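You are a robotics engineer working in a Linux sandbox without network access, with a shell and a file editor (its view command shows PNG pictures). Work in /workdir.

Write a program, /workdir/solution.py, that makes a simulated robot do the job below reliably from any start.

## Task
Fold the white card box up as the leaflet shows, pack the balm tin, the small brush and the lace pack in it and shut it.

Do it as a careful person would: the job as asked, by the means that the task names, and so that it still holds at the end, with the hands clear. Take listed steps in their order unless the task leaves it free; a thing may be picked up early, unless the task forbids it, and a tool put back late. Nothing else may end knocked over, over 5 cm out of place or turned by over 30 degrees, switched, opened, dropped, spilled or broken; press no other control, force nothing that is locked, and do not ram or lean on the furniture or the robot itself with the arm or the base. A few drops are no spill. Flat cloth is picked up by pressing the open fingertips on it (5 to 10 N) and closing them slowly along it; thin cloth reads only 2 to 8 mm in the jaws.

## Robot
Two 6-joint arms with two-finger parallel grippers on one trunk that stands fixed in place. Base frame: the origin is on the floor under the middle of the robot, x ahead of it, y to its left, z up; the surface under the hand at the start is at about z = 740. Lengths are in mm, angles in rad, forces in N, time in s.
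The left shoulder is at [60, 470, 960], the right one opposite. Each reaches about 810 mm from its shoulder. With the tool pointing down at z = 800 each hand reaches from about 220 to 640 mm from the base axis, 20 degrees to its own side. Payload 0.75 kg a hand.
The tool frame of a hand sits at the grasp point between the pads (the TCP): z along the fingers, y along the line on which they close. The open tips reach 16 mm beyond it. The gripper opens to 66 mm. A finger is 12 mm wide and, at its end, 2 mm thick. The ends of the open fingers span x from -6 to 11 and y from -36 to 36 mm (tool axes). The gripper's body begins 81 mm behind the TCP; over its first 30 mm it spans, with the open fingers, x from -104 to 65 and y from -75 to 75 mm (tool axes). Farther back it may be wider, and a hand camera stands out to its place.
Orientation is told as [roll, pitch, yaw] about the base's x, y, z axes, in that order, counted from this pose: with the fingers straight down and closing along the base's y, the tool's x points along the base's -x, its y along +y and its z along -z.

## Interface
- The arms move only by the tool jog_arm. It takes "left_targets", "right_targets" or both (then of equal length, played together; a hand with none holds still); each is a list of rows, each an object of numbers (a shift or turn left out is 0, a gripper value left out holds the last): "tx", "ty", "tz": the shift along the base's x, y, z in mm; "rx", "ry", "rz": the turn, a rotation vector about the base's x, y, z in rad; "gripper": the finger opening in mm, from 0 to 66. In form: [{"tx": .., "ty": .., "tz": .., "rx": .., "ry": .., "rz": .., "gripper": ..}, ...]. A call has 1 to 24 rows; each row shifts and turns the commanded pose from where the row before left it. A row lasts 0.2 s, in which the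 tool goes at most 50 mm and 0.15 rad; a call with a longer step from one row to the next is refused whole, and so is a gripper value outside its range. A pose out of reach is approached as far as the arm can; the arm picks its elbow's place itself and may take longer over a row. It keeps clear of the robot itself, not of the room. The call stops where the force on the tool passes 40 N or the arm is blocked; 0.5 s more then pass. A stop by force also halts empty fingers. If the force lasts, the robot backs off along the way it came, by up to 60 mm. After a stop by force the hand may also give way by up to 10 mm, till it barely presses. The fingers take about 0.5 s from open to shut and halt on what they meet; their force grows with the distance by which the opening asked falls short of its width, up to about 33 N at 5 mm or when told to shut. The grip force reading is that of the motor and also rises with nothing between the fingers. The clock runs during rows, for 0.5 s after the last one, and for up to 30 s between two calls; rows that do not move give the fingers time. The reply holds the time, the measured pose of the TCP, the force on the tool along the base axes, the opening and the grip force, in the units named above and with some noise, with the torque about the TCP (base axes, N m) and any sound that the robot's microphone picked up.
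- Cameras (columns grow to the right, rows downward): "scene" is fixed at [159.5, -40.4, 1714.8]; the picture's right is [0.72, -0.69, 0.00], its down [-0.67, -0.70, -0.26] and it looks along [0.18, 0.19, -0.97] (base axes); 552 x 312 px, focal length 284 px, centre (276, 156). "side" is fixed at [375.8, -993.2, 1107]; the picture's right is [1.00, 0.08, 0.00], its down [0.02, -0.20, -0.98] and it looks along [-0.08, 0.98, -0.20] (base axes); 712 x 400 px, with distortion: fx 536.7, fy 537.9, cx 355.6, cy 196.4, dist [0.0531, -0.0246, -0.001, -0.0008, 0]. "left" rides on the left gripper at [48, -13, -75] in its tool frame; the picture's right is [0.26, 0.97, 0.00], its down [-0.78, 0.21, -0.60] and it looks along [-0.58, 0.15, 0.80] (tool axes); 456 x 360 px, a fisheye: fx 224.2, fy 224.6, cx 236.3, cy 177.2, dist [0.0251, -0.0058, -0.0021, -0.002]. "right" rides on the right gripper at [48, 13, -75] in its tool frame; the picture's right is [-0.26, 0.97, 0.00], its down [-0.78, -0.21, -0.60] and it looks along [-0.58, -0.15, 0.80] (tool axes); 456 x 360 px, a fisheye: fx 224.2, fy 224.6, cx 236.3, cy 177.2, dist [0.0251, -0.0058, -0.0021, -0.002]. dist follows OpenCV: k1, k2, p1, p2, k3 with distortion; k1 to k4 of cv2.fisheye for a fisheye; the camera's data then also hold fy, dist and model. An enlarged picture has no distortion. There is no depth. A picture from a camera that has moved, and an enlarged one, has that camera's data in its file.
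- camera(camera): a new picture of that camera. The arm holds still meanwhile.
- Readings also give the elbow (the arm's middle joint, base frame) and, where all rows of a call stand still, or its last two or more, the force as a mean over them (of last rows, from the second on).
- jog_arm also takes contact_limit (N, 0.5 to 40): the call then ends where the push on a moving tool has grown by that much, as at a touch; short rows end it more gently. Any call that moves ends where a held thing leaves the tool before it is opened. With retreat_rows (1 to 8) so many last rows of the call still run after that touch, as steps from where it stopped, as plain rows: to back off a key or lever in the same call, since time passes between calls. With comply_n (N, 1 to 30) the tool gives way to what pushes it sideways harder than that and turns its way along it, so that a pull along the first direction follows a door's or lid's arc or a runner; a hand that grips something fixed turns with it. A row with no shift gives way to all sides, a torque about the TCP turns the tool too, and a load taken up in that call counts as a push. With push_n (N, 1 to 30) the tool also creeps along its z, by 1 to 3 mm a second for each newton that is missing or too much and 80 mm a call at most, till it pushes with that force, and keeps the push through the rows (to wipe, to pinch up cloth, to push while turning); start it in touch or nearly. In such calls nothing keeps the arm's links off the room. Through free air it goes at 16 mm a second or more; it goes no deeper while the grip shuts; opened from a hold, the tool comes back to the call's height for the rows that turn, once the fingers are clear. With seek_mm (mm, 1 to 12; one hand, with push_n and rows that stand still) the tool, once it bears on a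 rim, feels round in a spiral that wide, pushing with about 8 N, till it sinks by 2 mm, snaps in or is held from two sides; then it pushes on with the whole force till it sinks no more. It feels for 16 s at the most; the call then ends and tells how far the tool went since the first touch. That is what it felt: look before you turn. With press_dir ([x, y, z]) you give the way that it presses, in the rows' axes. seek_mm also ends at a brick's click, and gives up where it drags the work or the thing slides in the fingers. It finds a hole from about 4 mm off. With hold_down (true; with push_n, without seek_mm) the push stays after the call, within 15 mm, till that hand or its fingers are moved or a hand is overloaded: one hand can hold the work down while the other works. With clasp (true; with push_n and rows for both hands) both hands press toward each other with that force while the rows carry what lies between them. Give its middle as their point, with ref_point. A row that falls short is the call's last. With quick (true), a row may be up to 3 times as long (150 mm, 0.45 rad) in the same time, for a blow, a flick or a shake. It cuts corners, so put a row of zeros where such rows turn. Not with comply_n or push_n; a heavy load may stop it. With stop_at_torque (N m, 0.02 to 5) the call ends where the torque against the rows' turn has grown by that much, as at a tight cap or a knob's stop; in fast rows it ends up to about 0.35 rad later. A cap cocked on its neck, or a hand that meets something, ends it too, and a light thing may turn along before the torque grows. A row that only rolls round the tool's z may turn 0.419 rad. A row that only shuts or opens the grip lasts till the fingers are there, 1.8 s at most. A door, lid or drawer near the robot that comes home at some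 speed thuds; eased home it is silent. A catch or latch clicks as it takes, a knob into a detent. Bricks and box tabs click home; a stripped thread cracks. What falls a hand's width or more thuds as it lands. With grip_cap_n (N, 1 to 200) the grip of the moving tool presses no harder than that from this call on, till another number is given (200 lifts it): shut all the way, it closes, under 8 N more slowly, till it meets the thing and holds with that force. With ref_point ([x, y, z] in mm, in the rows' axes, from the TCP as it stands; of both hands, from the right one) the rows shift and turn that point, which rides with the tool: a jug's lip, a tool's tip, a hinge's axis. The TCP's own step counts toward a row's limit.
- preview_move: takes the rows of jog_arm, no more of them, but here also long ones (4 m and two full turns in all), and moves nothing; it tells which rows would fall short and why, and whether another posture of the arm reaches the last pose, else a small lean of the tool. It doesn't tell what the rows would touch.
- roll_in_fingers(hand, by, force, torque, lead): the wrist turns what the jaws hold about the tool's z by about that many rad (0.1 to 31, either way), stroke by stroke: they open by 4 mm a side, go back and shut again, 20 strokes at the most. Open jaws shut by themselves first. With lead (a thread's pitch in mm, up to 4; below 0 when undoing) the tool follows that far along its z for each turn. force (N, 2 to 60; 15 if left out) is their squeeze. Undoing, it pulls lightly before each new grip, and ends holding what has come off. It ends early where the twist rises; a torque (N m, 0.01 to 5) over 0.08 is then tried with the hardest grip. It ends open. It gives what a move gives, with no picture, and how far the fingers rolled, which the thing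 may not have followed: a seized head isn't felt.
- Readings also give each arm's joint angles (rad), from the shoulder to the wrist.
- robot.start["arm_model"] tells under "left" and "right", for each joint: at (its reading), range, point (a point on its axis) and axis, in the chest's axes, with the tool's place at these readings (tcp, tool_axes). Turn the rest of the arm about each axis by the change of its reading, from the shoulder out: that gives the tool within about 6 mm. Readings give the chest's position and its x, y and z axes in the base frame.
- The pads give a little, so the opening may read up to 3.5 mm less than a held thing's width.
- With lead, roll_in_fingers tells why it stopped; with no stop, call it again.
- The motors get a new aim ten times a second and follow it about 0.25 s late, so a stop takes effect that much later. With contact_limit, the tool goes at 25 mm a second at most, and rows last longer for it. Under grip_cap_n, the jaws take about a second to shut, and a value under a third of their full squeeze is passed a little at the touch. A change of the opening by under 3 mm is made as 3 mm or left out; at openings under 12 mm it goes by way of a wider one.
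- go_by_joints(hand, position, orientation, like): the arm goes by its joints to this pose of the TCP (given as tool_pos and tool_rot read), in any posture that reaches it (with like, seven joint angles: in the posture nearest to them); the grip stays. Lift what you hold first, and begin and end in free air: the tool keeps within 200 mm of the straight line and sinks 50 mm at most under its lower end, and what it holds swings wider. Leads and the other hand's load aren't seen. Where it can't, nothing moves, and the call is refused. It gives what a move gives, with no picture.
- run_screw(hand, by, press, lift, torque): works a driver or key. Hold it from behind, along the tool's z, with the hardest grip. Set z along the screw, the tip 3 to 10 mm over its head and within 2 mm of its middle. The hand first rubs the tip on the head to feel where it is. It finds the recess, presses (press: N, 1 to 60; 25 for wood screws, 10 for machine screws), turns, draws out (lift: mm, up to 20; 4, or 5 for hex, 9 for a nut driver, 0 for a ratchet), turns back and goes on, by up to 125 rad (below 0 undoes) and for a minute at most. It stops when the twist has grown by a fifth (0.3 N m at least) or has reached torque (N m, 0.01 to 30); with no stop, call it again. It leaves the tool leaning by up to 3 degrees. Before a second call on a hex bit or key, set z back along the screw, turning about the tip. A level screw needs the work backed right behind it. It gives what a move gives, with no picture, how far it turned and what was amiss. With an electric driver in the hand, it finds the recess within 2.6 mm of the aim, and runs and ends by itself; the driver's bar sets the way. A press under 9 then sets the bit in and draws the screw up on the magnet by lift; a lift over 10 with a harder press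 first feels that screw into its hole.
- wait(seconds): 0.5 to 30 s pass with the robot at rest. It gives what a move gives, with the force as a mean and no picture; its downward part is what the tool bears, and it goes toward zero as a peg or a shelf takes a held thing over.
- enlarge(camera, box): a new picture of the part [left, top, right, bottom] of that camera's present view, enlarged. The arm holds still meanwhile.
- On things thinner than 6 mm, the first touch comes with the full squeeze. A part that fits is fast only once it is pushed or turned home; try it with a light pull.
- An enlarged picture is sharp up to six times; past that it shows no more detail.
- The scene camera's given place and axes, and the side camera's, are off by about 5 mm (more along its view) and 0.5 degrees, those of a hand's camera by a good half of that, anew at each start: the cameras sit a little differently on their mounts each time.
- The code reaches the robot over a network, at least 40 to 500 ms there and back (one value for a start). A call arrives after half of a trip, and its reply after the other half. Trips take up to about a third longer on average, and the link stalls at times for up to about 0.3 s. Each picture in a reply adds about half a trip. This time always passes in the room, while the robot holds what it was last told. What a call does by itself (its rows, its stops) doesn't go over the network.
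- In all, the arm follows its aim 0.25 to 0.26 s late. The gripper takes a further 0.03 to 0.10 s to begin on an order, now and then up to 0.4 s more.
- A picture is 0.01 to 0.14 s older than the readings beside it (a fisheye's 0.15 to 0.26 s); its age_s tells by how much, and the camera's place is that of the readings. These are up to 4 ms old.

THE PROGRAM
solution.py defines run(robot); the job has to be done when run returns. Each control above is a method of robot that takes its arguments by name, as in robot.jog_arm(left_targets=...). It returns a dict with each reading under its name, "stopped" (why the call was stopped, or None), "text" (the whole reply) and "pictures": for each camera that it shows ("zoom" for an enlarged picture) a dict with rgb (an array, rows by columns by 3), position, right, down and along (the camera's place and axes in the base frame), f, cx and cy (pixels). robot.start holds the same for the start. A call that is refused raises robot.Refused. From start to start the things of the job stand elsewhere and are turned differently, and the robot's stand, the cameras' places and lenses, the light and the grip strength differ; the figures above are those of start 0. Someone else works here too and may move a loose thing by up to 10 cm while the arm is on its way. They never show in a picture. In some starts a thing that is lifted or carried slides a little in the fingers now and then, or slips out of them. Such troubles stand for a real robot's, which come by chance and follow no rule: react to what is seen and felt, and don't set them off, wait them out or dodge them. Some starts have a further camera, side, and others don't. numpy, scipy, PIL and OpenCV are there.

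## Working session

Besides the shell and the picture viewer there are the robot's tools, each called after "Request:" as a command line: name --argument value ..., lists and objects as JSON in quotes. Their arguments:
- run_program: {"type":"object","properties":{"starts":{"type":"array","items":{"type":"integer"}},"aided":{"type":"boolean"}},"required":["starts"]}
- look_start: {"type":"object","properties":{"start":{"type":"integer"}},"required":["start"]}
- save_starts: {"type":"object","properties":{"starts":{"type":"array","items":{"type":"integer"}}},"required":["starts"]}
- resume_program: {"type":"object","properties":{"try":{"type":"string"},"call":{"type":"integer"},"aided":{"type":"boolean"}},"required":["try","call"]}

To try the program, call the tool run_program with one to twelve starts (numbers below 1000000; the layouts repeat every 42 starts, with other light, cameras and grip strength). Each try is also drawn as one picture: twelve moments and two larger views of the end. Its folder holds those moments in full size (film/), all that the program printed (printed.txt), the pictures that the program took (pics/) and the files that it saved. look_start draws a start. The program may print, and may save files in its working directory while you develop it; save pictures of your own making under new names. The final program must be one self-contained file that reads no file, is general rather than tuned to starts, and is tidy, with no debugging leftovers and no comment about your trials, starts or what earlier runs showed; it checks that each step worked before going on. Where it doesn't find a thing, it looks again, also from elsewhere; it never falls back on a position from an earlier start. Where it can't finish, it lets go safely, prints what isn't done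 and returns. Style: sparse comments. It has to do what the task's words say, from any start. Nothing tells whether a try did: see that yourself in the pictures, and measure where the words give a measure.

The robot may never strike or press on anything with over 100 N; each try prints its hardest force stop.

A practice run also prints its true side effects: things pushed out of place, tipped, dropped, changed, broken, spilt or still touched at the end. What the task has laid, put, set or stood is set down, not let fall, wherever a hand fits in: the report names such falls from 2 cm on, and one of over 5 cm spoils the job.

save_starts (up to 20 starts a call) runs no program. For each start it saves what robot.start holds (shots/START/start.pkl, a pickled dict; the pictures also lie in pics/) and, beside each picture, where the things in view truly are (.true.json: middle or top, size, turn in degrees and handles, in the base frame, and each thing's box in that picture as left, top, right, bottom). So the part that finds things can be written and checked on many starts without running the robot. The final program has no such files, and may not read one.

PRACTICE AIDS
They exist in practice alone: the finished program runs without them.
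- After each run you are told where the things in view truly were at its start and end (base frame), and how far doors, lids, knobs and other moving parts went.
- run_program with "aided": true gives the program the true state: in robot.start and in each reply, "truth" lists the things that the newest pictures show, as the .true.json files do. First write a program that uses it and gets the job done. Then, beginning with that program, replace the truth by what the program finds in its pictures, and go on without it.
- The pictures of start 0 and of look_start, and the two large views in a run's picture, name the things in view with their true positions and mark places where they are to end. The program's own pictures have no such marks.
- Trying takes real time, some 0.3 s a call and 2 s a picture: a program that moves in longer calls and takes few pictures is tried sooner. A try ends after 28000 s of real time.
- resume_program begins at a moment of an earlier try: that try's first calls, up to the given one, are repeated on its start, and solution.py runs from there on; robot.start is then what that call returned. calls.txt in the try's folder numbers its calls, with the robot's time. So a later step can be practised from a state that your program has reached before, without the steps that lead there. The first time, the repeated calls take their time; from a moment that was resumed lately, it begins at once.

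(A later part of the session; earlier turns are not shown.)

```bash
cd /workdir/dev; cat p20_blank.py p30_view.py p35_track.py
```

```text
# The blank in its own frame: origin in the middle of the floor panel, lid toward +y, z up.
HALF = 1.5


def mirrored(half):
    return half + [(-x, y) for x, y in half[::-1]]


def blank_panels():
    """name: (parent, point on the crease, crease axis, outline)"""
    panels = {
        "floor": (None, (0, 0), (1, 0), mirrored([(91.5, -71.5), (91.5, 71.5)])),
        "front": ("floor", (0, -71.5), (-1, 0), mirrored([(93.5, -120.5), (93.5, -71.5)])),
        "top": ("front", (0, -120.5), (-1, 0), mirrored([(89.5, -127.4), (89.5, -120.5)])),
        "inner": ("top", (0, -127.4), (-1, 0), mirrored(
            [(33, -175), (35, -177.7), (66.3, -177.7), (68.3, -175), (86.5, -175), (89.5, -127.4)])),
        "back": ("floor", (0, 71.5), (1, 0), mirrored([(92, 71.5), (92, 120.6)])),
        "lid": ("back", (0, 120.6), (1, 0), mirrored([(87.2, 120.6), (87.2, 253.6)])),
        "flap": ("lid", (0, 253.6), (1, 0), mirrored([(81.5, 253.6), (71, 294)])),
    }
    for tag, s in (("R", 1), ("L", -1)):
        def side(pts):
            return [(s * x, y) for x, y in pts[::s]]
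        panels["side" + tag] = ("floor", (91.5 * s, 0), (0, -s),
                                side([(91.5, -68.2), (141, -68.2), (141, 68.2), (91.5, 68.2)]))
        panels["fear" + tag] = ("side" + tag, (0, -68.2), (-1, 0),
                                side([(95.3, -127.7), (129, -127.7), (139, -108), (139, -68.2), (95.3, -68.2)]))
        panels["bear" + tag] = ("side" + tag, (0, 68.2), (1, 0),
                                side([(95.3, 68.2), (139, 68.2), (139, 105.5), (129.5, 124), (95.3, 124)]))
        panels["wing" + tag] = ("lid", (87.2 * s, 0), (0, -s),
                                side([(87.2, 127), (96, 128.7), (103.8, 133.7), (111.4, 142), (121.3, 156.7),
                                      (128.5, 172.4), (128.5, 231.2), (87.2, 246.6)]))
    return panels


PANELS = blank_panels()
NAMES = list(PANELS)
HINGES = NAMES[1:]
INDEX = {n: i for i, n in enumerate(NAMES)}
PARENT = np.array([INDEX.get(PANELS[n][0], 0) for n in NAMES])
SLOTS = [[(s * x, y) for x, y in [(32, -67.3), (32, -62.8), (68.8, -62.8), (68.8, -67.3)][::s]] for s in (1, -1)]


def panel_frames(angles):
    """Flat blank coordinates to the box frame, for each panel."""
    out = [np.eye(4)]
    for name in HINGES:
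        parent, point, axis, _ = PANELS[name]
        out.append(out[INDEX[parent]] @ about(turn((*axis, 0), angles.get(name, 0.0)), vec(*point, 0)))
    return np.array(out)


def carried_by(name):
    kids = [n for n in NAMES if PANELS[n][0] == name]
    return [INDEX[name]] + [i for k in kids for i in carried_by(k)]


def label_map():
    labels = np.full((1000, 600), 255, np.uint8)
    for i, outline in enumerate([PANELS[n][3] for n in NAMES]):
        cv2.fillPoly(labels, [np.round((np.array(outline) + (150, 190)) * 32).astype(np.int32)], i, shift=4)
    return labels


LABELS = label_map()


def label_at(xy):
    ij = np.round((np.nan_to_num(xy[..., :2]) + (150, 190)).clip(-1, 600) * 2).astype(int)
    return LABELS[ij[..., 1].clip(0, 999), ij[..., 0].clip(0, 599)]


def edge_samples(step=4.0):
    """Points along the cut edges, and along the creases: place, outward normal and panel."""
    cuts, creases = [], []
    for i, outline in [(INDEX[n], PANELS[n][3]) for n in NAMES] + [(0, s) for s in SLOTS]:
        pts = np.array(outline, float)
        for a, b in zip(pts, np.roll(pts, -1, 0)):
            length = np.linalg.norm(b - a)
            t = (b - a) / length
            count = int(round(length / step))
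            for k in range(count):
                p, n = a + (k + 0.5) / count * (b - a), vec(t[1], -t[0])
                beyond = label_at(p + 1.1 * n)
                if beyond in (255, i) or beyond == PARENT[i]:
                    (cuts if beyond in (255, i) else creases).append((*p, 0, *n, 0, i))
    return [(r[:, :3], r[:, 3:6], r[:, 6].astype(int)) for r in map(np.array, (cuts, creases))]


CUT_EDGES, CREASE_LINES = edge_samples()


def card_points(angles, step=6.0):
    """Points all over the panels, in the box frame."""
    P = grid(np.arange(-140, 141, step), np.arange(-174, 295, step), [0.0])
    P, panel = P[label_at(P) < 255], label_at(P)[label_at(P) < 255]
    return placed(panel_frames(angles), np.r_[P, CUT_EDGES[0]], np.r_[P, CUT_EDGES[0]], np.r_[panel, CUT_EDGES[2]])[0]


def first_hit(frames, eye, points, *skip):
    """Along each ray from eye through a point: the share of that way to the first panel that isn't skipped."""
    e = np.einsum("pji,pj->pi", frames[:, :3, :3], eye - frames[:, :3, 3])[:, None]
    d = (points - eye) @ frames[:, :3, :3]
    t = (np.sign(e[..., 2]) * HALF - e[..., 2]) / np.where(abs(d[..., 2]) < 1e-9, 1e-9, d[..., 2])
    panel = np.arange(len(NAMES))[:, None]
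    hit = (t > 0) & (label_at(e + t[..., None] * d) == panel)
    for own in skip:
        hit &= panel != own
    return np.where(hit, t, np.inf).min(0)


def placed(frames, at, out, panel):
    M = frames[panel]
    return np.einsum("nij,nj->ni", M[:, :3, :3], at) + M[:, :3, 3], np.einsum("nij,nj->ni", M[:, :3, :3], out), M[:, :3, 2]


def cut_borders(frames, eye, focal):
    middle, out, up = placed(frames, *CUT_EDGES)
    panel, far, sight = CUT_EDGES[2], np.linalg.norm(eye - middle, axis=1), unit_rows(eye - middle)
    up = up * np.sign(dots(sight, up))
    face, cut = dots(sight, up), dots(sight, out)
    near, rear = middle + HALF * up, middle - HALF * up
    seen = first_hit(frames, eye, near - out, panel) > 1 - 1 / far
    behind = first_hit(frames, eye, np.where(cut > 0, rear + 3.5 * unit_rows(face * out - cut * up), near + 4 * out), panel)
    backed, brown = np.isfinite(behind), 2 * HALF * cut[:, 0] * focal / far > 1.2
    upper = seen & np.where(face[:, 0] > 0.12, brown | ~backed, brown & backed)
    lower = seen & brown & backed & (behind > 1 + 3 / far)
    along = np.cross(up, out)
    return [[v[upper] for v in (near, along, out - up * (cut > 0), panel)], [v[lower] for v in (rear, along, up, panel)]]


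def crease_borders(frames, eye):
    middle, out, up = placed(frames, *CREASE_LINES)
    panel = CREASE_LINES[2]
    into_parent, along = placed(frames, *CREASE_LINES[:2], PARENT[panel])[1], np.cross(up, out)
    off = unit_rows(np.cross(eye - middle, along))
    off *= np.sign(dots(off, out - into_parent))
    rim = (dots(off, out) > -0.05) & (dots(off, into_parent) < 0.05)
    free = np.isinf(first_hit(frames, eye, middle + 2.5 * off)) & np.isinf(first_hit(frames, eye, middle + 6 * off))
    return [v[rim[:, 0] & free] for v in (middle + HALF * off, along, off, PARENT[panel])]


def card_borders(frames, eye, focal):
    """Where a camera sees the white of the card end: place, tangent, the way off the white, and panel."""
    return [np.concatenate(v) for v in zip(*cut_borders(frames, eye, focal), crease_borders(frames, eye))]


def sample(image, uv):
    return cv2.remap(image, uv[..., 0].astype(np.float32), uv[..., 1].astype(np.float32), cv2.INTER_LINEAR,
                     borderMode=cv2.BORDER_REPLICATE)


def disc(radius):
    return cv2.getStructuringElement(cv2.MORPH_ELLIPSE, (2 * int(radius) + 1,) * 2)


class View:
    """A picture with its camera."""

    def __init__(self, pic):
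        self.rgb = np.asarray(pic["rgb"])
        self.h, self.w = self.rgb.shape[:2]
        axes = Rotation.from_matrix(np.array([pic["right"], pic["down"], pic["along"]], float).T).as_matrix()
        self.pose = frame(axes, pic["position"])
        self.focal = vec(pic["f"], pic.get("fy", pic["f"]))
        self.centre = vec(pic["cx"], pic["cy"]) - 0.5
        self.dist = np.asarray(pic["dist"], float) if pic.get("model") == "fisheye" else None
        self.colour = cv2.GaussianBlur(self.rgb.astype(np.float32), (0, 0), 0.6)
        self.grey = self.colour.mean(-1)

    def pixel(self, P):
        """Camera coordinates to pixels."""
        if self.dist is None:
            return P[..., :2] / np.maximum(P[..., 2:], 1.0) * self.focal + self.centre
        r = np.maximum(np.hypot(P[..., 0], P[..., 1]), 1e-9)
        a = np.arctan2(r, P[..., 2]).clip(0, 1.4)
        bent = a * np.polyval([*self.dist[::-1], 1], a * a)
        return P[..., :2] * (bent / r)[..., None] * self.focal + self.centre

    def project(self, P):
        return self.pixel(apply(inv(self.pose), P))

    def inside(self, uv, margin=2):
        ok = (uv >= margin).all(-1) & (uv[..., 0] < self.w - 1 - margin) & (uv[..., 1] < self.h - 1 - margin)
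        if self.dist is not None:
            ok &= np.linalg.norm(uv - self.centre, axis=-1) < 236 - margin
        return ok

    def fingers(self):
        """Where a hand's camera sees the robot."""
        if self.dist is None:
            return np.zeros_like(self.grey)
        dull = np.ptp(self.colour, axis=-1) < 8 + 0.25 * self.grey
        dark = cv2.morphologyEx((dull & (self.grey < 0.45 * np.percentile(self.grey, 90))).astype(np.uint8),
                                cv2.MORPH_OPEN, disc(2))
        parts = cv2.connectedComponents(dark)[1]
        return cv2.dilate((np.isin(parts, parts[-1]) * dark).astype(np.float32), disc(4))

    def normals(self, C, P, along, off):
        """Pixels of edge points, with the picture's normals there; C takes the points to camera coordinates."""
        uv = self.pixel(apply(C, P))
        t = unit_rows(self.pixel(apply(C, P + 0.1 * along)) - uv)
        n = np.stack([t[:, 1], -t[:, 0]], 1)
        return uv, n * np.sign((n * (self.pixel(apply(C, P + 0.1 * off)) - uv)).sum(1))[:, None]


def finger_outline(opening):
    """Points on the fingers' outline in the tool frame, with tangent and outward direction."""
    P, along, off = [], [], []
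    for s in (-1, 1):
        y = s * (opening / 2 + 0.35)
        far, near, outer = vec(-1.89, y, 16), vec(7.74, y, 16), vec(7.74, y + s * 2.77, 16)
        for start, way, span, count, outward in (
                (far, vec(-0.351, s * 0.095, -1), (2, 50), 20, -EX), (near, far - near, (0.15, 0.85), 6, EZ),
                (outer, vec(0.216, s * 0.391, -1), (2, 22), 12, s * EY)):
            P += [start + k * way for k in np.linspace(*span, count)]
            along += [way] * count
            off += [outward] * count
    return np.array(P), np.array(along), np.array(off)


def find_mount(view, lens, opening):
    """The hand camera's true frame on the tool, from where it sees the fingers; None if they don't stand out."""
    outline, spread, x = finger_outline(opening), vec(3, 3, 3, 0.01, 0.01, 0.01), np.zeros(6)

    def mount(x):
        return frame(rot(x[3:]), x[:3]) @ lens

    def misses(x):
        return ((found - view.pixel(apply(inv(mount(x)), outline[0]))) * n).sum(1) * strong
    for reach in (14, 10, 6, 4, 3, 2, 2):
        uv, n = view.normals(inv(mount(x)), *outline)
        steps = np.arange(-reach - 1, reach + 1.01, 0.25)
        profile = sample(view.grey, uv[:, None] + steps[:, None] * n[:, None])
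        rise, at = profile[:, 8:] - profile[:, :-8], steps[4:-4]
        best = (rise * np.exp(-0.5 * (at / reach) ** 2) / (profile[:, :-8] + 10) ** 0.7).argmax(1)
        weight = np.maximum(rise, 0) ** 3 * (abs(at - at[best][:, None]) < 1.6) + 1e-9
        found, strong = uv + (weight @ at / weight.sum(1))[:, None] * n, rise[np.arange(len(uv)), best] > 12
        x = least_squares(lambda x: np.r_[misses(x) / max(0.3, reach / 5), x / spread], x, x_scale=spread,
                          loss="cauchy", max_nfev=20).x
    return mount(x) if (strong & (abs(misses(x)) < 0.5)).mean() > 0.75 else None


def whiteness(view):
    """1 on the card's faces, 0 on wood and cut edges, nan on the robot."""
    warm = (view.colour[..., 0] - view.colour[..., 2]) / (view.grey + 6)
    level = np.percentile(view.grey, 90)
    white = np.percentile(warm[view.grey > 0.6 * level], 8) + 0.04
    shade = view.grey / (cv2.morphologyEx(view.grey, cv2.MORPH_CLOSE, disc(5)) + 1)
    image = (1 - (warm - white) / 0.45).clip(0, 1) * ((shade - 0.35) / 0.55).clip(0, 1)
    dark = (view.grey < 0.36 * level) & ((warm < white + 0.25) | (view.grey < 0.15 * level))
    image[cv2.dilate(cv2.morphologyEx(dark.astype(np.uint8), cv2.MORPH_OPEN, disc(3)), disc(2)) > 0] = np.nan
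    return image.astype(np.float32)


class Evidence:
    """For each direction and pixel, how much speaks for an end of the card near by."""

    def __init__(self, view):
        self.view, self.white, self.layers, steps = view, whiteness(view), {}, []
        for angle in np.arange(8) * np.pi / 8:
            n, t = 1.7 * vec(np.cos(angle), np.sin(angle)), 2 * vec(np.sin(angle), -np.cos(angle))
            a, b, c, d = (cv2.warpAffine(self.white, np.c_[np.eye(2), by], (view.w, view.h), borderMode=cv2.BORDER_REPLICATE)
                          for by in (n + t, n - t, t - n, -t - n))
            steps.append((a + b - c - d) / 2)
        steps = np.array(steps + [-step for step in steps])
        self.known = ~np.isnan(steps) & view.inside(np.stack(np.meshgrid(np.arange(view.w), np.arange(view.h)), -1), 3)
        self.steps = np.nan_to_num(steps).clip(0, 0.6)

    def score(self, uv, n, slack=2):
        if slack not in self.layers:
            self.layers[slack] = self.known * np.array(
                [(cv2.dilate(step, disc(slack)) + cv2.dilate(step, disc(slack // 2))) / 2 - 0.22 for step in self.steps])
        layer = np.round(np.arctan2(n[:, 1], n[:, 0]) * 8 / np.pi).astype(int) % 16
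        ij = np.round(uv).astype(int)
        return self.layers[slack][layer, ij[..., 1].clip(0, self.view.h - 1), ij[..., 0].clip(0, self.view.w - 1)].sum(-1)


PART = {"left": slice(0, 6), "right": slice(6, 12), "scene": slice(12, 18), "pose": slice(18, 21),
        "hinges": slice(21, 35), "wobble": slice(35, 41)}
JOINT_DOUBT = np.radians([1.5, 0.7, 0.7, 3.5, 2.5, 3.0])


class Tracker:
    """Kalman filter over the joints' and the scene camera's offsets, the box's place and its creases' angles."""

    def __init__(self):
        self.x = np.zeros(41)
        self.cov = np.diag(np.r_[JOINT_DOUBT, JOINT_DOUBT, 5, 5, 8, [0.009] * 3, [1] * 3, [0.3] * 14, [1] * 6] ** 2)

    @property
    def pose(self):
        return planar(*self.x[PART["pose"]], TABLE + HALF)

    @property
    def angles(self):
        return dict(zip(HINGES, self.x[PART["hinges"]]))

    def doubt(self, name):
        i = PART["hinges"].start + HINGES.index(name)
        return np.sqrt(self.cov[i, i])

    def reset(self, part, value, spread):
        self.x[part], self.cov[part], self.cov[:, part] = value, 0, 0
        self.cov[part, part] = np.diag(np.square(spread))

    def expect(self, name, angle, spread):
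        i = PART["hinges"].start + HINGES.index(name)
        self.reset(slice(i, i + 1), angle, [spread])

    def moved(self, far=10.0, angle=4.0, to=None):
        to = self.pose if to is None else to
        self.reset(PART["pose"], (*to[:2, 3], yaw_of(to)), (far, far, angle))

    def shaken(self, names, spread):
        for name in names:
            self.expect(name, self.angles[name], np.hypot(self.doubt(name), spread))

    def camera(self, given, arm):
        """The camera's true frame, and how it shifts and turns with each entry of the state."""
        moves = np.zeros((6, len(self.x)))
        if arm is None:
            offset = self.x[PART["scene"]]
            T = frame(rot(offset[3:]) @ given[:3, :3], given[:3, 3] + offset[:3])
            centres = [("scene", T[:3, 3])]
        else:
            T, centres = arm.true(given @ inv(arm.lens)) @ arm.mount, []
            _, axes, points = chain(arm.hand, arm.joints + arm.offsets)
            moves[:, PART[arm.hand]] = np.vstack([np.cross(points, axes).T, axes.T])
        wobble, pivot = self.x[PART["wobble"]], apply(T, 100 * EZ)
        for part, centre in centres + [("wobble", pivot)]:
            moves[:, PART[part]] = np.block([[np.eye(3), np.cross(centre, np.eye(3)).T], [np.zeros((3, 3)), np.eye(3)]])
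        spin = np.radians(1) * np.r_[np.cross(self.pose[:3, 3], EZ), EZ]
        moves[:, PART["pose"]] = -np.c_[np.eye(6)[:, :2], spin]
        return frame(p=wobble[:3]) @ about(rot(wobble[3:]), pivot) @ T, moves

    def search_pose(self, evidence, camera, spread):
        view = evidence.view
        mm = np.linalg.norm(camera[:3, 3] - self.pose[:3, 3]) / view.focal[0]
        firm = np.ones(len(NAMES), bool)
        for name in HINGES:
            firm[carried_by(name)] &= self.doubt(name) < 8
        reach, start = 2.5 * spread, self.x[PART["pose"]].copy()
        while True:
            step = max(reach[0] / 12, 2.5 * mm)
            C = inv(camera) @ self.pose
            *border, panel = card_borders(panel_frames(self.angles), inv(C)[:3, 3], view.focal[0])
            P, along, off = (v[firm[panel]][::2] for v in border)
            shifts = grid(*[np.arange(-reach[0], reach[0] + 1, step)] * 2, [0])
            best = (-np.inf,)
            for yaw in np.arange(-reach[2], reach[2] + 0.1, step / 3):
                place = self.x[PART["pose"]] + yaw * EZ
                C = inv(camera) @ planar(*place, TABLE + HALF)
                uv = view.pixel(apply(C, P) + (shifts @ camera[:3, :3])[:, None])
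                score = evidence.score(uv, view.normals(C, P, along, off)[1], int(np.clip(0.8 * step / mm, 2, 12)))
                score = score - 0.2 * (((place + shifts - start) / spread) ** 2).sum(1)
                best = max(best, (score.max(), *(place + shifts[score.argmax()])))
            self.x[PART["pose"]] = best[1:]
            if step <= 2.5 * mm:
                return
            reach = 1.6 * vec(step, step, step / 3)

    def search_hinges(self, evidence, camera):
        loose = [name for name in HINGES if self.doubt(name) > 3]
        view, C, start = evidence.view, inv(camera) @ self.pose, self.angles
        for name in loose * (2 if len(loose) > 1 else 1):
            scores, spread = [], self.doubt(name)
            for angle in np.arange(max(-15 if "ear" in name else -1, start[name] - 3 * spread), min(115, start[name] + 3 * spread), 2.5):
                border = card_borders(panel_frames({**self.angles, name: angle}), inv(C)[:3, 3], view.focal[0])
                score = evidence.score(*view.normals(C, *border[:3]))
                scores.append((score - 0.3 * ((angle - start[name]) / spread) ** 2, angle))
            self.x[PART["hinges"].start + HINGES.index(name)] = max(scores, default=(0, start[name]))[1]

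    def measure(self, view, white, camera, moves, reach):
        """Distances from the model's borders to the picture's, and how the state changes them."""
        frames, C = panel_frames(self.angles), inv(camera) @ self.pose
        P, along, off, panel = card_borders(frames, inv(C)[:3, 3], view.focal[0])
        uv, n = view.normals(C, P, along, off)
        steps = np.arange(-reach - 2, reach + 2.01, 0.5)
        profile = sum(sample(white, (uv + k * n[:, ::-1] * (1, -1))[:, None] + steps[:, None] * n[:, None])
                      for k in (-1.5, 0, 1.5)) / 3
        drop, at = profile[:, :-5] - profile[:, 5:], steps[:-5] + 1.25
        open_to_view = view.inside(uv, 4) & ~np.isnan(drop[:, abs(at) < 2]).any(1)
        drop = np.nan_to_num(drop)
        best = (drop.clip(0, 0.6) * np.exp(-0.5 * (at / reach) ** 2) + 0.2 * drop).argmax(1)
        weight = drop.clip(0) ** 3 * (abs(at - at[best][:, None]) < 1.6) + 1e-9
        found = open_to_view & (drop[np.arange(len(P)), best] > 0.2)
        W = apply(self.pose, P)
        g = np.stack([((view.pixel(apply(inv(camera), W + 0.01 * e)) - uv) * n).sum(1) * 100 for e in np.eye(3)], 1)
        A = -np.hstack([g, np.cross(W, g)]) @ moves
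        for k, name in enumerate(HINGES):
            F, (_, point, axis, _) = self.pose @ frames[k + 1], PANELS[name]
            swing = np.cross(F[:3, :3] @ vec(*axis, 0), W - apply(F, (*point, 0)))
            A[:, PART["hinges"].start + k] = np.isin(panel, carried_by(name)) * (swing * g).sum(1) * np.radians(1)
        return A[found], (weight @ at / weight.sum(1))[found], panel[found], panel[open_to_view]

    def fit(self, evidence, arm):
        """The state and its covariance fitted to a picture, with each panel's matched and visible border points."""
        view, before = evidence.view, self.x.copy()
        camera, moves = self.camera(view.pose, arm)
        spread = np.sqrt(np.diag(moves @ self.cov @ moves.T))
        lever = np.c_[np.eye(3), np.cross(np.eye(3), self.pose[:3, 3]).T] @ moves
        far = np.sqrt(np.diag(lever @ self.cov @ lever.T)[:2].max())
        rough = np.degrees(spread[3:5].max()) > 1
        if far > 2.5:
            self.search_pose(evidence, camera, vec(far, far, np.degrees(spread[5])))
        self.search_hinges(evidence, camera)
        trust = inv(self.cov)
        for reach in (24, 16, 10, 7) * int(rough) + (5, 4, 3, 2):
            A, y, found, visible = self.measure(view, evidence.white, *self.camera(view.pose, arm), reach)
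            change = np.zeros(len(before))
            for k in range(5):
                scale = max(0.7, reach / (1.5 + k))
                weight = 1 / (2.5 * scale * (1 + ((y - A @ change) / scale) ** 2)) ** 2
                H = A.T @ (A * weight[:, None]) + trust
                change = np.linalg.solve(H, A.T @ (weight * y) - trust @ (self.x - before))
            self.x += change
        fitted, self.x[:] = self.x.copy(), before
        return fitted, inv(H), *(np.bincount(p, minlength=len(NAMES)) for p in (found[abs(y - A @ change) < 1.2], visible))

    def update(self, view, arm, share=0.6):
        """Takes in a picture, unless the outline doesn't match it. Panels that alone don't match are sought afresh."""
        self.reset(PART["wobble"], 0, vec(0.6, 0.6, 0.6, 0.004, 0.004, 0.004))
        evidence, before = Evidence(view), (self.x.copy(), self.cov.copy())
        best = _, _, matched, visible = self.fit(evidence, arm)
        astray = [n for n in HINGES if n != "top" and matched[INDEX[n]] < 0.45 * visible[INDEX[n]] - 3]
        if 0 < len(astray) < 5:
            for name in astray:
                self.expect(name, self.angles[name], 12 if name[:3] in ("sid", "fro") else 35)
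            again = self.fit(evidence, arm)
            if again[2].sum() > matched.sum() + 6 and (again[3] - again[2]).sum() < (visible - matched).sum() - 6:
                best = again
        self.matched, self.visible = best[2:]
        good = self.matched.sum() >= max(35, (share - 0.1 * (self.angles["front"] > 80)) * self.visible.sum())
        good &= max(best[0][PART["hinges"]][HINGES.index(name)] for name in ("back", "front", "sideL", "sideR")) < 102
        self.x[:], self.cov = best[:2] if good else before
        return good

    def decide(self, view, arm, *guesses):
        """Takes in a picture with the set of angles (and their spreads) that fits it best."""
        before, results = (self.x.copy(), self.cov.copy()), []
        for guess in guesses:
            self.x[:], self.cov = before[0], before[1].copy()
            for name, (angle, spread) in guess.items():
                self.expect(name, angle, spread)
            good = self.update(view, arm)
            results.append((good, good * (2 * self.matched.sum() - self.visible.sum()), self.x.copy(), self.cov))
        good, _, self.x[:], self.cov = max(results, key=lambda result: result[:2])
        return good
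```

```bash
cd /workdir/dev; cat p38_bench.py p40_arm.py p45_body.py
```

```text
# name: length, width and height; then the length, width, bottom and top of what stands out in a picture
THINGS = {"lace pack": ((85, 36, 19), (85, 36, 0, 19)), "small brush": ((100, 32, 20), (95, 28, 8, 19)),
          "balm tin": ((52, 52, 20), (52, 52, 0, 20))}


def outline_of(name, length, width):
    if name == "balm tin":
        return np.array([(np.cos(a), np.sin(a)) for a in np.arange(20) * np.pi / 10]) * length / 2
    return np.array([(-1, -1), (1, -1), (1, 1), (-1, 1)]) * vec(length, width) / 2


def footprint(name, pose):
    return apply(pose, np.pad(outline_of(name, *THINGS[name][0][:2]), ((0, 0), (0, 1))))


def card_polygons(pose, angles):
    return [apply(pose @ F, [(*p, 0) for p in PANELS[n][3]]) for n, F in zip(NAMES, panel_frames(angles))]


def ramp(x, none, full):
    return ((x - none) / (full - none)).clip(0, 1)


class Patch:
    """A picture laid flat on the table's plane, with what stands out from the ground's colour."""

    def __init__(self, view, camera, low, high, cell):
        self.eye, self.low, self.cell = camera[:3, 3], vec(*low), cell
        self.xy = np.stack(np.meshgrid(*[np.arange(a, b, cell) for a, b in zip(low, high)], indexing="ij"), -1)
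        uv = view.pixel(apply(inv(camera), np.dstack([self.xy, np.full(self.xy.shape[:2], TABLE)])))
        colour = sample(view.colour, uv)
        self.known = view.inside(uv, 1) & (sample(view.fingers(), uv) == 0)
        self.grey = colour.mean(-1)
        self.hue = np.log(colour + 6) @ np.array([[-1, -0.5], [0, 1], [1, -0.5]])

    def mask(self, polygons, grow=0.0):
        """The cells that these solids hide."""
        out = np.zeros(self.known.shape, np.uint8)
        for P in polygons:
            flat = self.eye[:2] + (P[:, :2] - self.eye[:2]) * (self.eye[2] - TABLE) / (self.eye[2] - P[:, 2:]).clip(5)
            cv2.fillConvexPoly(out, cv2.convexHull(np.round((flat - self.low)[:, ::-1] / self.cell * 16).astype(np.int32)), 1, shift=4)
        return cv2.dilate(out, disc(grow / self.cell)) > 0

    def on_table(self, ground):
        """Takes the wood's colour from the given cells; notes what speaks for each thing within and against it around."""
        cool, green = np.moveaxis(self.hue - np.median(self.hue[ground & self.known], 0), -1, 0)
        level = cv2.morphologyEx(cv2.blur(self.grey, (3, 3)), cv2.MORPH_CLOSE, disc(26 / self.cell))
        dark, blue = ramp(self.grey / (level + 1), 0.82, 0.52), ramp(cool, 0.47, 0.57) * (green < 0.04)
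        tinted = ramp(np.hypot(np.where(cool > 0, cool, cool / 2), green), 0.13, 0.27)
        self.green, self.busy = ramp(green, 0.1, 0.2) * (cool > 0.2), np.maximum(tinted, dark)
        self.cues = {"lace pack": (blue, tinted), "balm tin": (self.busy * (1 - blue), self.busy),
                     "small brush": (np.maximum(dark * (1 - blue) * (1 - self.green), ramp(cool, -0.13, -0.23)), self.busy)}

    def on_card(self, ground):
        """The same inside the box, where shade tells nothing."""
        cool, green = np.moveaxis(cv2.blur(self.hue, (3, 3)) - np.median(self.hue[ground & self.known], 0), -1, 0)
        rim = ramp(self.grey / (cv2.morphologyEx(self.grey, cv2.MORPH_OPEN, disc(4 / self.cell)) + 1), 1.15, 1.3)
        blue, warm = ramp(cool, 0.22, 0.36), ramp(cool, -0.14, -0.26)
        tin = np.maximum(ramp(cv2.blur(green, (5, 5)), 0.03, 0.07), rim) * (1 - blue) * (1 - warm)
        self.cues = {"lace pack": (blue, blue), "small brush": (warm, warm), "balm tin": (tin, tin)}

    def solid(self, name, pose):
        length, width, bottom, top = THINGS[name][1]
        return apply(pose, [(*p, z) for p in outline_of(name, length, width) for z in (bottom, top)])

    def match(self, name, near, yaws, reach):
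        """The best place for a thing's outline within reach of a point, and how well it fits there (up to 1)."""
        fill, round_it = self.cues[name]
        fill = cv2.morphologyEx(fill.astype(np.float32), cv2.MORPH_CLOSE, disc(3.5 / self.cell))
        fill, round_it = np.where(self.known, fill, 0.4), np.where(self.known, round_it, 0.15)
        i, j = np.round((near[:2] - self.low) / self.cell).astype(int)
        half, best = int(75 / self.cell), (-np.inf,)
        for yaw in yaws[:1] if name == "balm tin" else yaws:
            shape = [self.solid(name, planar(*self.xy[i, j], yaw))]
            inner, outer = (np.pad(self.mask(shape, grow), half)[i:i + 2 * half + 1, j:j + 2 * half + 1] for grow in (0, 7))
            ring = outer & ~inner
            score = cv2.filter2D(fill, -1, inner / inner.sum()) - cv2.filter2D(round_it, -1, ring / ring.sum())
            score[np.linalg.norm(self.xy - near[:2], axis=-1) > reach] = -1
            best = max(best, (score.max(), *self.xy[np.unravel_index(score.argmax(), score.shape)], yaw))
        return planar(*best[1:]), best[0]

    def find(self, name, near, reach):
        pose, _ = self.match(name, near, np.arange(0, 180, 10.0), reach)
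        return self.match(name, pose[:3, 3], yaw_of(pose) + np.arange(-8, 8.1, 2), 12)


class Bench:
    """Where the table is bare, and how high the things on and round it may stand."""

    def __init__(self, patch, movable):
        self.low, self.cell = patch.low, patch.cell
        bare = ((patch.busy < 0.6) & patch.known | movable).astype(np.uint8)
        bare = cv2.morphologyEx(cv2.morphologyEx(bare, cv2.MORPH_CLOSE, disc(1)), cv2.MORPH_OPEN, disc(2))
        parts = cv2.connectedComponents(bare)[1]
        bare = parts == np.bincount(parts[movable & (parts > 0)]).argmax()
        x, y = patch.xy[..., 0], patch.xy[..., 1]
        middle = abs(y[0] - 150) < 350
        self.front = np.median(x[bare.argmax(0), 0][middle])
        self.end = np.percentile(y[0, -1 - bare[:, ::-1].argmax(1)][bare.any(1)], 90)
        bare = np.where(x < self.front + 20, (x > 190) & (y < self.end), bare)
        self.room = self.depth_in(bare)
        flat = bare | (cv2.blur(patch.green, (9, 9)) > 0.3)
        girth = cv2.dilate(cv2.distanceTransform((~flat).astype(np.uint8), cv2.DIST_L2, 5), disc(24 / self.cell)) * self.cell
        height = np.where(flat, 0, np.where(girth < 30, 60, 45 + 1.3 * girth))
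        height = np.where(x < 195, 100 * (x < 175), np.where(y > self.end + 10, 900, height.clip(0, 280)))
        self.height = cv2.blur(cv2.dilate(height.astype(np.float32), disc(14 / self.cell)), (3, 3))
        self.fixed = self.room, self.height

    def depth_in(self, area):
        """How far each cell lies within an area; below 0 outside it."""
        inward, outward = (cv2.distanceTransform(m.astype(np.uint8), cv2.DIST_L2, 5) for m in (area, ~area))
        return (inward - outward) * self.cell

    def covered_by(self, points):
        area = np.zeros(self.room.shape, np.uint8)
        area[self.cells(points)] = 1
        return self.depth_in(cv2.morphologyEx(area, cv2.MORPH_CLOSE, disc(16 / self.cell)) > 0)

    def clutter(self, outlines):
        """Counts these low things among the obstacles, in place of those given before."""
        free = np.ones(self.room.shape, np.uint8)
        for P in outlines:
            cv2.fillConvexPoly(free, np.round((P[:, :2] - self.low)[:, ::-1] / self.cell).astype(np.int32), 0)
        far = cv2.distanceTransform(free, cv2.DIST_L2, 5).clip(0, 999) * self.cell
        self.room, self.height = np.minimum(self.fixed[0], far), np.maximum(self.fixed[1], 22 * (far < 10))

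    def cells(self, P):
        ij = np.round((P[..., :2] - self.low) / self.cell).astype(int)
        return ij[..., 0].clip(0, self.room.shape[0] - 1), ij[..., 1].clip(0, self.room.shape[1] - 1)

    def at(self, layer, P):
        return layer[self.cells(P)]


def stance(K, at, lean=0.0, pitch=0.0, flip=False, side=0.0):
    """Fingertip frame, closing along K's x and leaning toward it; the point side mm along the jaws is put at at."""
    R = turn(EY, lean) @ turn(EX, pitch) @ turn(EZ, -90) @ DOWN
    return K @ frame(R @ turn(EZ, 180 * flip), vec(*at) - side * R[:, 1])


class Arm:
    """One arm. Its poses are frames midway between the fingertips, with the joints' offsets taken out."""

    def __init__(self, robot, hand, offsets):
        self.robot, self.hand, self.offsets, self.clicks = robot, hand, offsets, 0
        self.note(robot.start)
        self.lens = self.mount = self.other = None

    def note(self, reply):
        def get(key):
            return np.array(reply[f"{self.hand}_{key}"], float)
        self.read = frame(Rotation.from_euler("xyz", get("tool_rot")).as_matrix() @ DOWN, get("tool_pos"))
        self.joints = get("joint angles")[[0, 1, 3, 4, 5, 6]]
        self.force, self.torque = get("ft_force"), get("wrist_torque")
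        self.width, self.squeeze = float(get("width")), float(get("grasp_force"))
        self.clicks += reply["text"].partition("heard")[2].split("\n")[0].count("click")

    def true(self, read):
        return chain(self.hand, self.joints + self.offsets)[0] @ inv(chain(self.hand, self.joints)[0]) @ read

    @property
    def pose(self):
        return self.true(self.read) @ TIP

    def solve(self, T):
        return joints_for(self.hand, T @ inv(TIP))

    def raw(self, T, near):
        """What the readings tell when the fingertips are at T, and the joints' true angles there."""
        q = nearest_wrist(self.solve(T), near)
        return chain(self.hand, q - self.offsets)[0] @ inv(chain(self.hand, q)[0]) @ T @ inv(TIP), q

    def picture(self):
        """A picture lags behind the readings, so the arm comes to rest first."""
        self.note(self.robot.wait(seconds=0.5))
        return View(self.robot.camera(camera=self.hand)["pictures"][self.hand])

    def send(self, rows, **options):
        for i in range(0, len(rows), 24):
            reply = self.robot.jog_arm(**{self.hand + "_targets": rows[i:i + 24]}, **options)
            self.note(reply)
            self.other.note(reply)
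            if reply["stopped"]:
                return False
        return True

    def play(self, poses, grips=None, start=None, step=38.0, swing=7.0, **options):
        """Through these poses in one go, counted from start (else from where the hand is)."""
        A, rows = self.pose if start is None else start, []
        P, q = self.raw(A, self.joints)
        for i, B in enumerate(poses):
            far, angle = gap(A, B)
            count = int(max(far / step, angle / swing)) + 1
            for k in range(count):
                Q, q = self.raw(between(A, B, (k + 1) / count), q)
                move = np.r_[Q[:3, 3] - P[:3, 3], log_rot(Q[:3, :3] @ P[:3, :3].T)]
                parts = int(max(np.linalg.norm(move[:3]) / 49, np.linalg.norm(move[3:]) / 0.148)) + 1
                row = dict(zip(("tx", "ty", "tz", "rx", "ry", "rz"), map(float, move / parts)))
                if grips is not None and grips[i] is not None:
                    row["gripper"] = float(np.clip(grips[i], 0, 66))
                rows, P = rows + [row] * parts, Q
            A = B
        return self.send(rows, **options)

    def go(self, T, grip=None, within=1.5, tries=4, **options):
        """To a pose in free air, correcting till it is there."""
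        T, stops = self.tipped(T, 594), 0
        for _ in range(tries):
            stops += not self.play([T], [grip], **options)
            if stops > 1:
                return False
            far, angle = gap(self.pose, T)
            if far < within and angle < within / 2:
                break
        return gap(self.pose, T)[0] < max(8, within)

    def loaded(self):
        return self.width > 8 and self.squeeze > 5

    def nudge(self, by, grip=None, **options):
        return self.play([frame(p=by) @ self.pose], [grip], **options)

    def grip(self, width, cap=200):
        return self.send([{"gripper": float(width)}], grip_cap_n=cap)

    def tipped(self, T, span=562.0):
        """T, leant toward the shoulder about its fingertips as far as the reach asks for."""
        axis = unit(np.cross(T[:3, 3] - SHOULDER[self.hand], EZ))
        for angle in range(0, 50, 2):
            leant = about(turn(axis, angle), T[:3, 3]) @ T
            if np.linalg.norm(apply(leant, -216 * EZ) - SHOULDER[self.hand]) < span:
                break
        return leant

    def strain(self, poses):
        """How awkward runs of poses are for the joints: 0 if easy, over 10 if they can't be done."""
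        poses = np.asarray(poses)
        q = self.solve(poses)
        q[..., 3::2] = np.unwrap(q[..., 3::2], axis=-2)
        room = np.minimum(q - JOINT_LOW, JOINT_HIGH - q).min((-1, -2))
        wrist = poses[..., :3, 3] - 216 * poses[..., :3, 2]
        span = np.linalg.norm(wrist - SHOULDER[self.hand], axis=-1).max(-1)
        trunk = np.linalg.norm((abs(wrist) - TRUNK).clip(0), axis=-1).min(-1)
        worst = np.max([(0.35 - room) / 0.3, (0.45 - q[..., 4].min(-1)) / 0.4, (span - 555) / 45, (84 - trunk) / 14], 0)
        return 10 * worst.clip(0) ** 2 + 50 * (worst - 1).clip(0)

    def travel(self, T, grip=None, height=TABLE + 130, within=4.0):
        """Up, across by the joints' way, and down to T."""
        first, top = (self.tipped(raised(P, max(0, height - P[2, 3])), 590) for P in (self.pose, T))
        poses = [first]
        start, end = nearest_wrist(self.solve(poses[0]), self.joints), self.solve(top)
        count = int(abs(end - start).max() / 0.35) + 1
        for k in range(1, count):
            R = chain(self.hand, start + (end - start) * k / count)[0][:3, :3]
            poses.append(frame(R, between(poses[0], top, k / count)[:3, 3]))
        self.play(poses + [top], [None] + [grip] * len(poses))
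        if gap(self.pose, top)[0] > 30 and not self.go(top, grip, 15):
            raise Stuck(f"the {self.hand} arm is held up on its way")
        return self.go(T, grip, within)

    def press(self, force, most=50.0, over=None):
        """Down in small steps till the reading has that force; with a frame given, the tips are kept over it."""
        while self.force[2] < force and most > 0:
            step = float(np.clip((force + 1 - self.force[2]) / (4 if self.force[2] < 7 else 6), 0.7, 4.0))
            most -= step
            x, y = (0, 0) if over is None else ((over - self.pose)[:2, 3] / 2).clip(-1.5, 1.5)
            if not self.send([{"tx": float(x), "ty": float(y), "tz": -step}]):
                return False
        if self.force[2] > force + 7:
            self.send([{"tz": float(self.force[2] - force - 3) / 6}])
        return most > 0

    def slide(self, T, force):
        """Along the table to T, keeping up the press."""
        for _ in range(int(gap(self.pose, T)[0] / 25 + gap(self.pose, T)[1] / 8) + 4):
            far, angle = gap(self.pose, T)
            if far < 3 and angle < 1.5:
                break
            B = between(self.pose, T, 1 / max(1, far / 25, angle / 8))
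            B[2, 3] = self.pose[2, 3] + np.clip((self.force[2] - force) / 4, -2, 3)
            if not self.play([B], step=9, swing=3):
                return False
        return True


def block(x, y, h, step=14.0):
    axes = [np.linspace(a, b, int(np.ceil((b - a) / step)) + 1) for a, b in (x, y, (-h[1], -h[0]))]
    P = np.stack(np.meshgrid(*axes), -1).reshape(-1, 3)
    return P[((P == P.min(0)) | (P == P.max(0))).any(1)]


BODY = np.vstack([block((-30, 30), (-75, 75), (97, 121)), block((-112, -30), (-24, 24), (106, 158)),
                  block((30, 68), (-36, 36), (76, 120)), block((-36, 36), (-36, 36), (121, 250), 20)])


def gripper(opening):
    """Points on the gripper's surface, in the fingertip frame."""
    h = np.arange(0, 97, 8.0)
    wide, thick = np.interp(h, (0, 20, 62), (5, 10, 30)), np.interp(h, (0, 62), (2, 26))
    fingers = [np.stack([a * wide, b * (opening / 2 + c * thick), -h], 1)
               for a in (-1, 0, 1) for b in (-1, 1) for c in (0, 1)]
    return np.vstack(fingers + [BODY])


def clearance(P, Q):
    return cKDTree(P).query(Q)[0].min()
```

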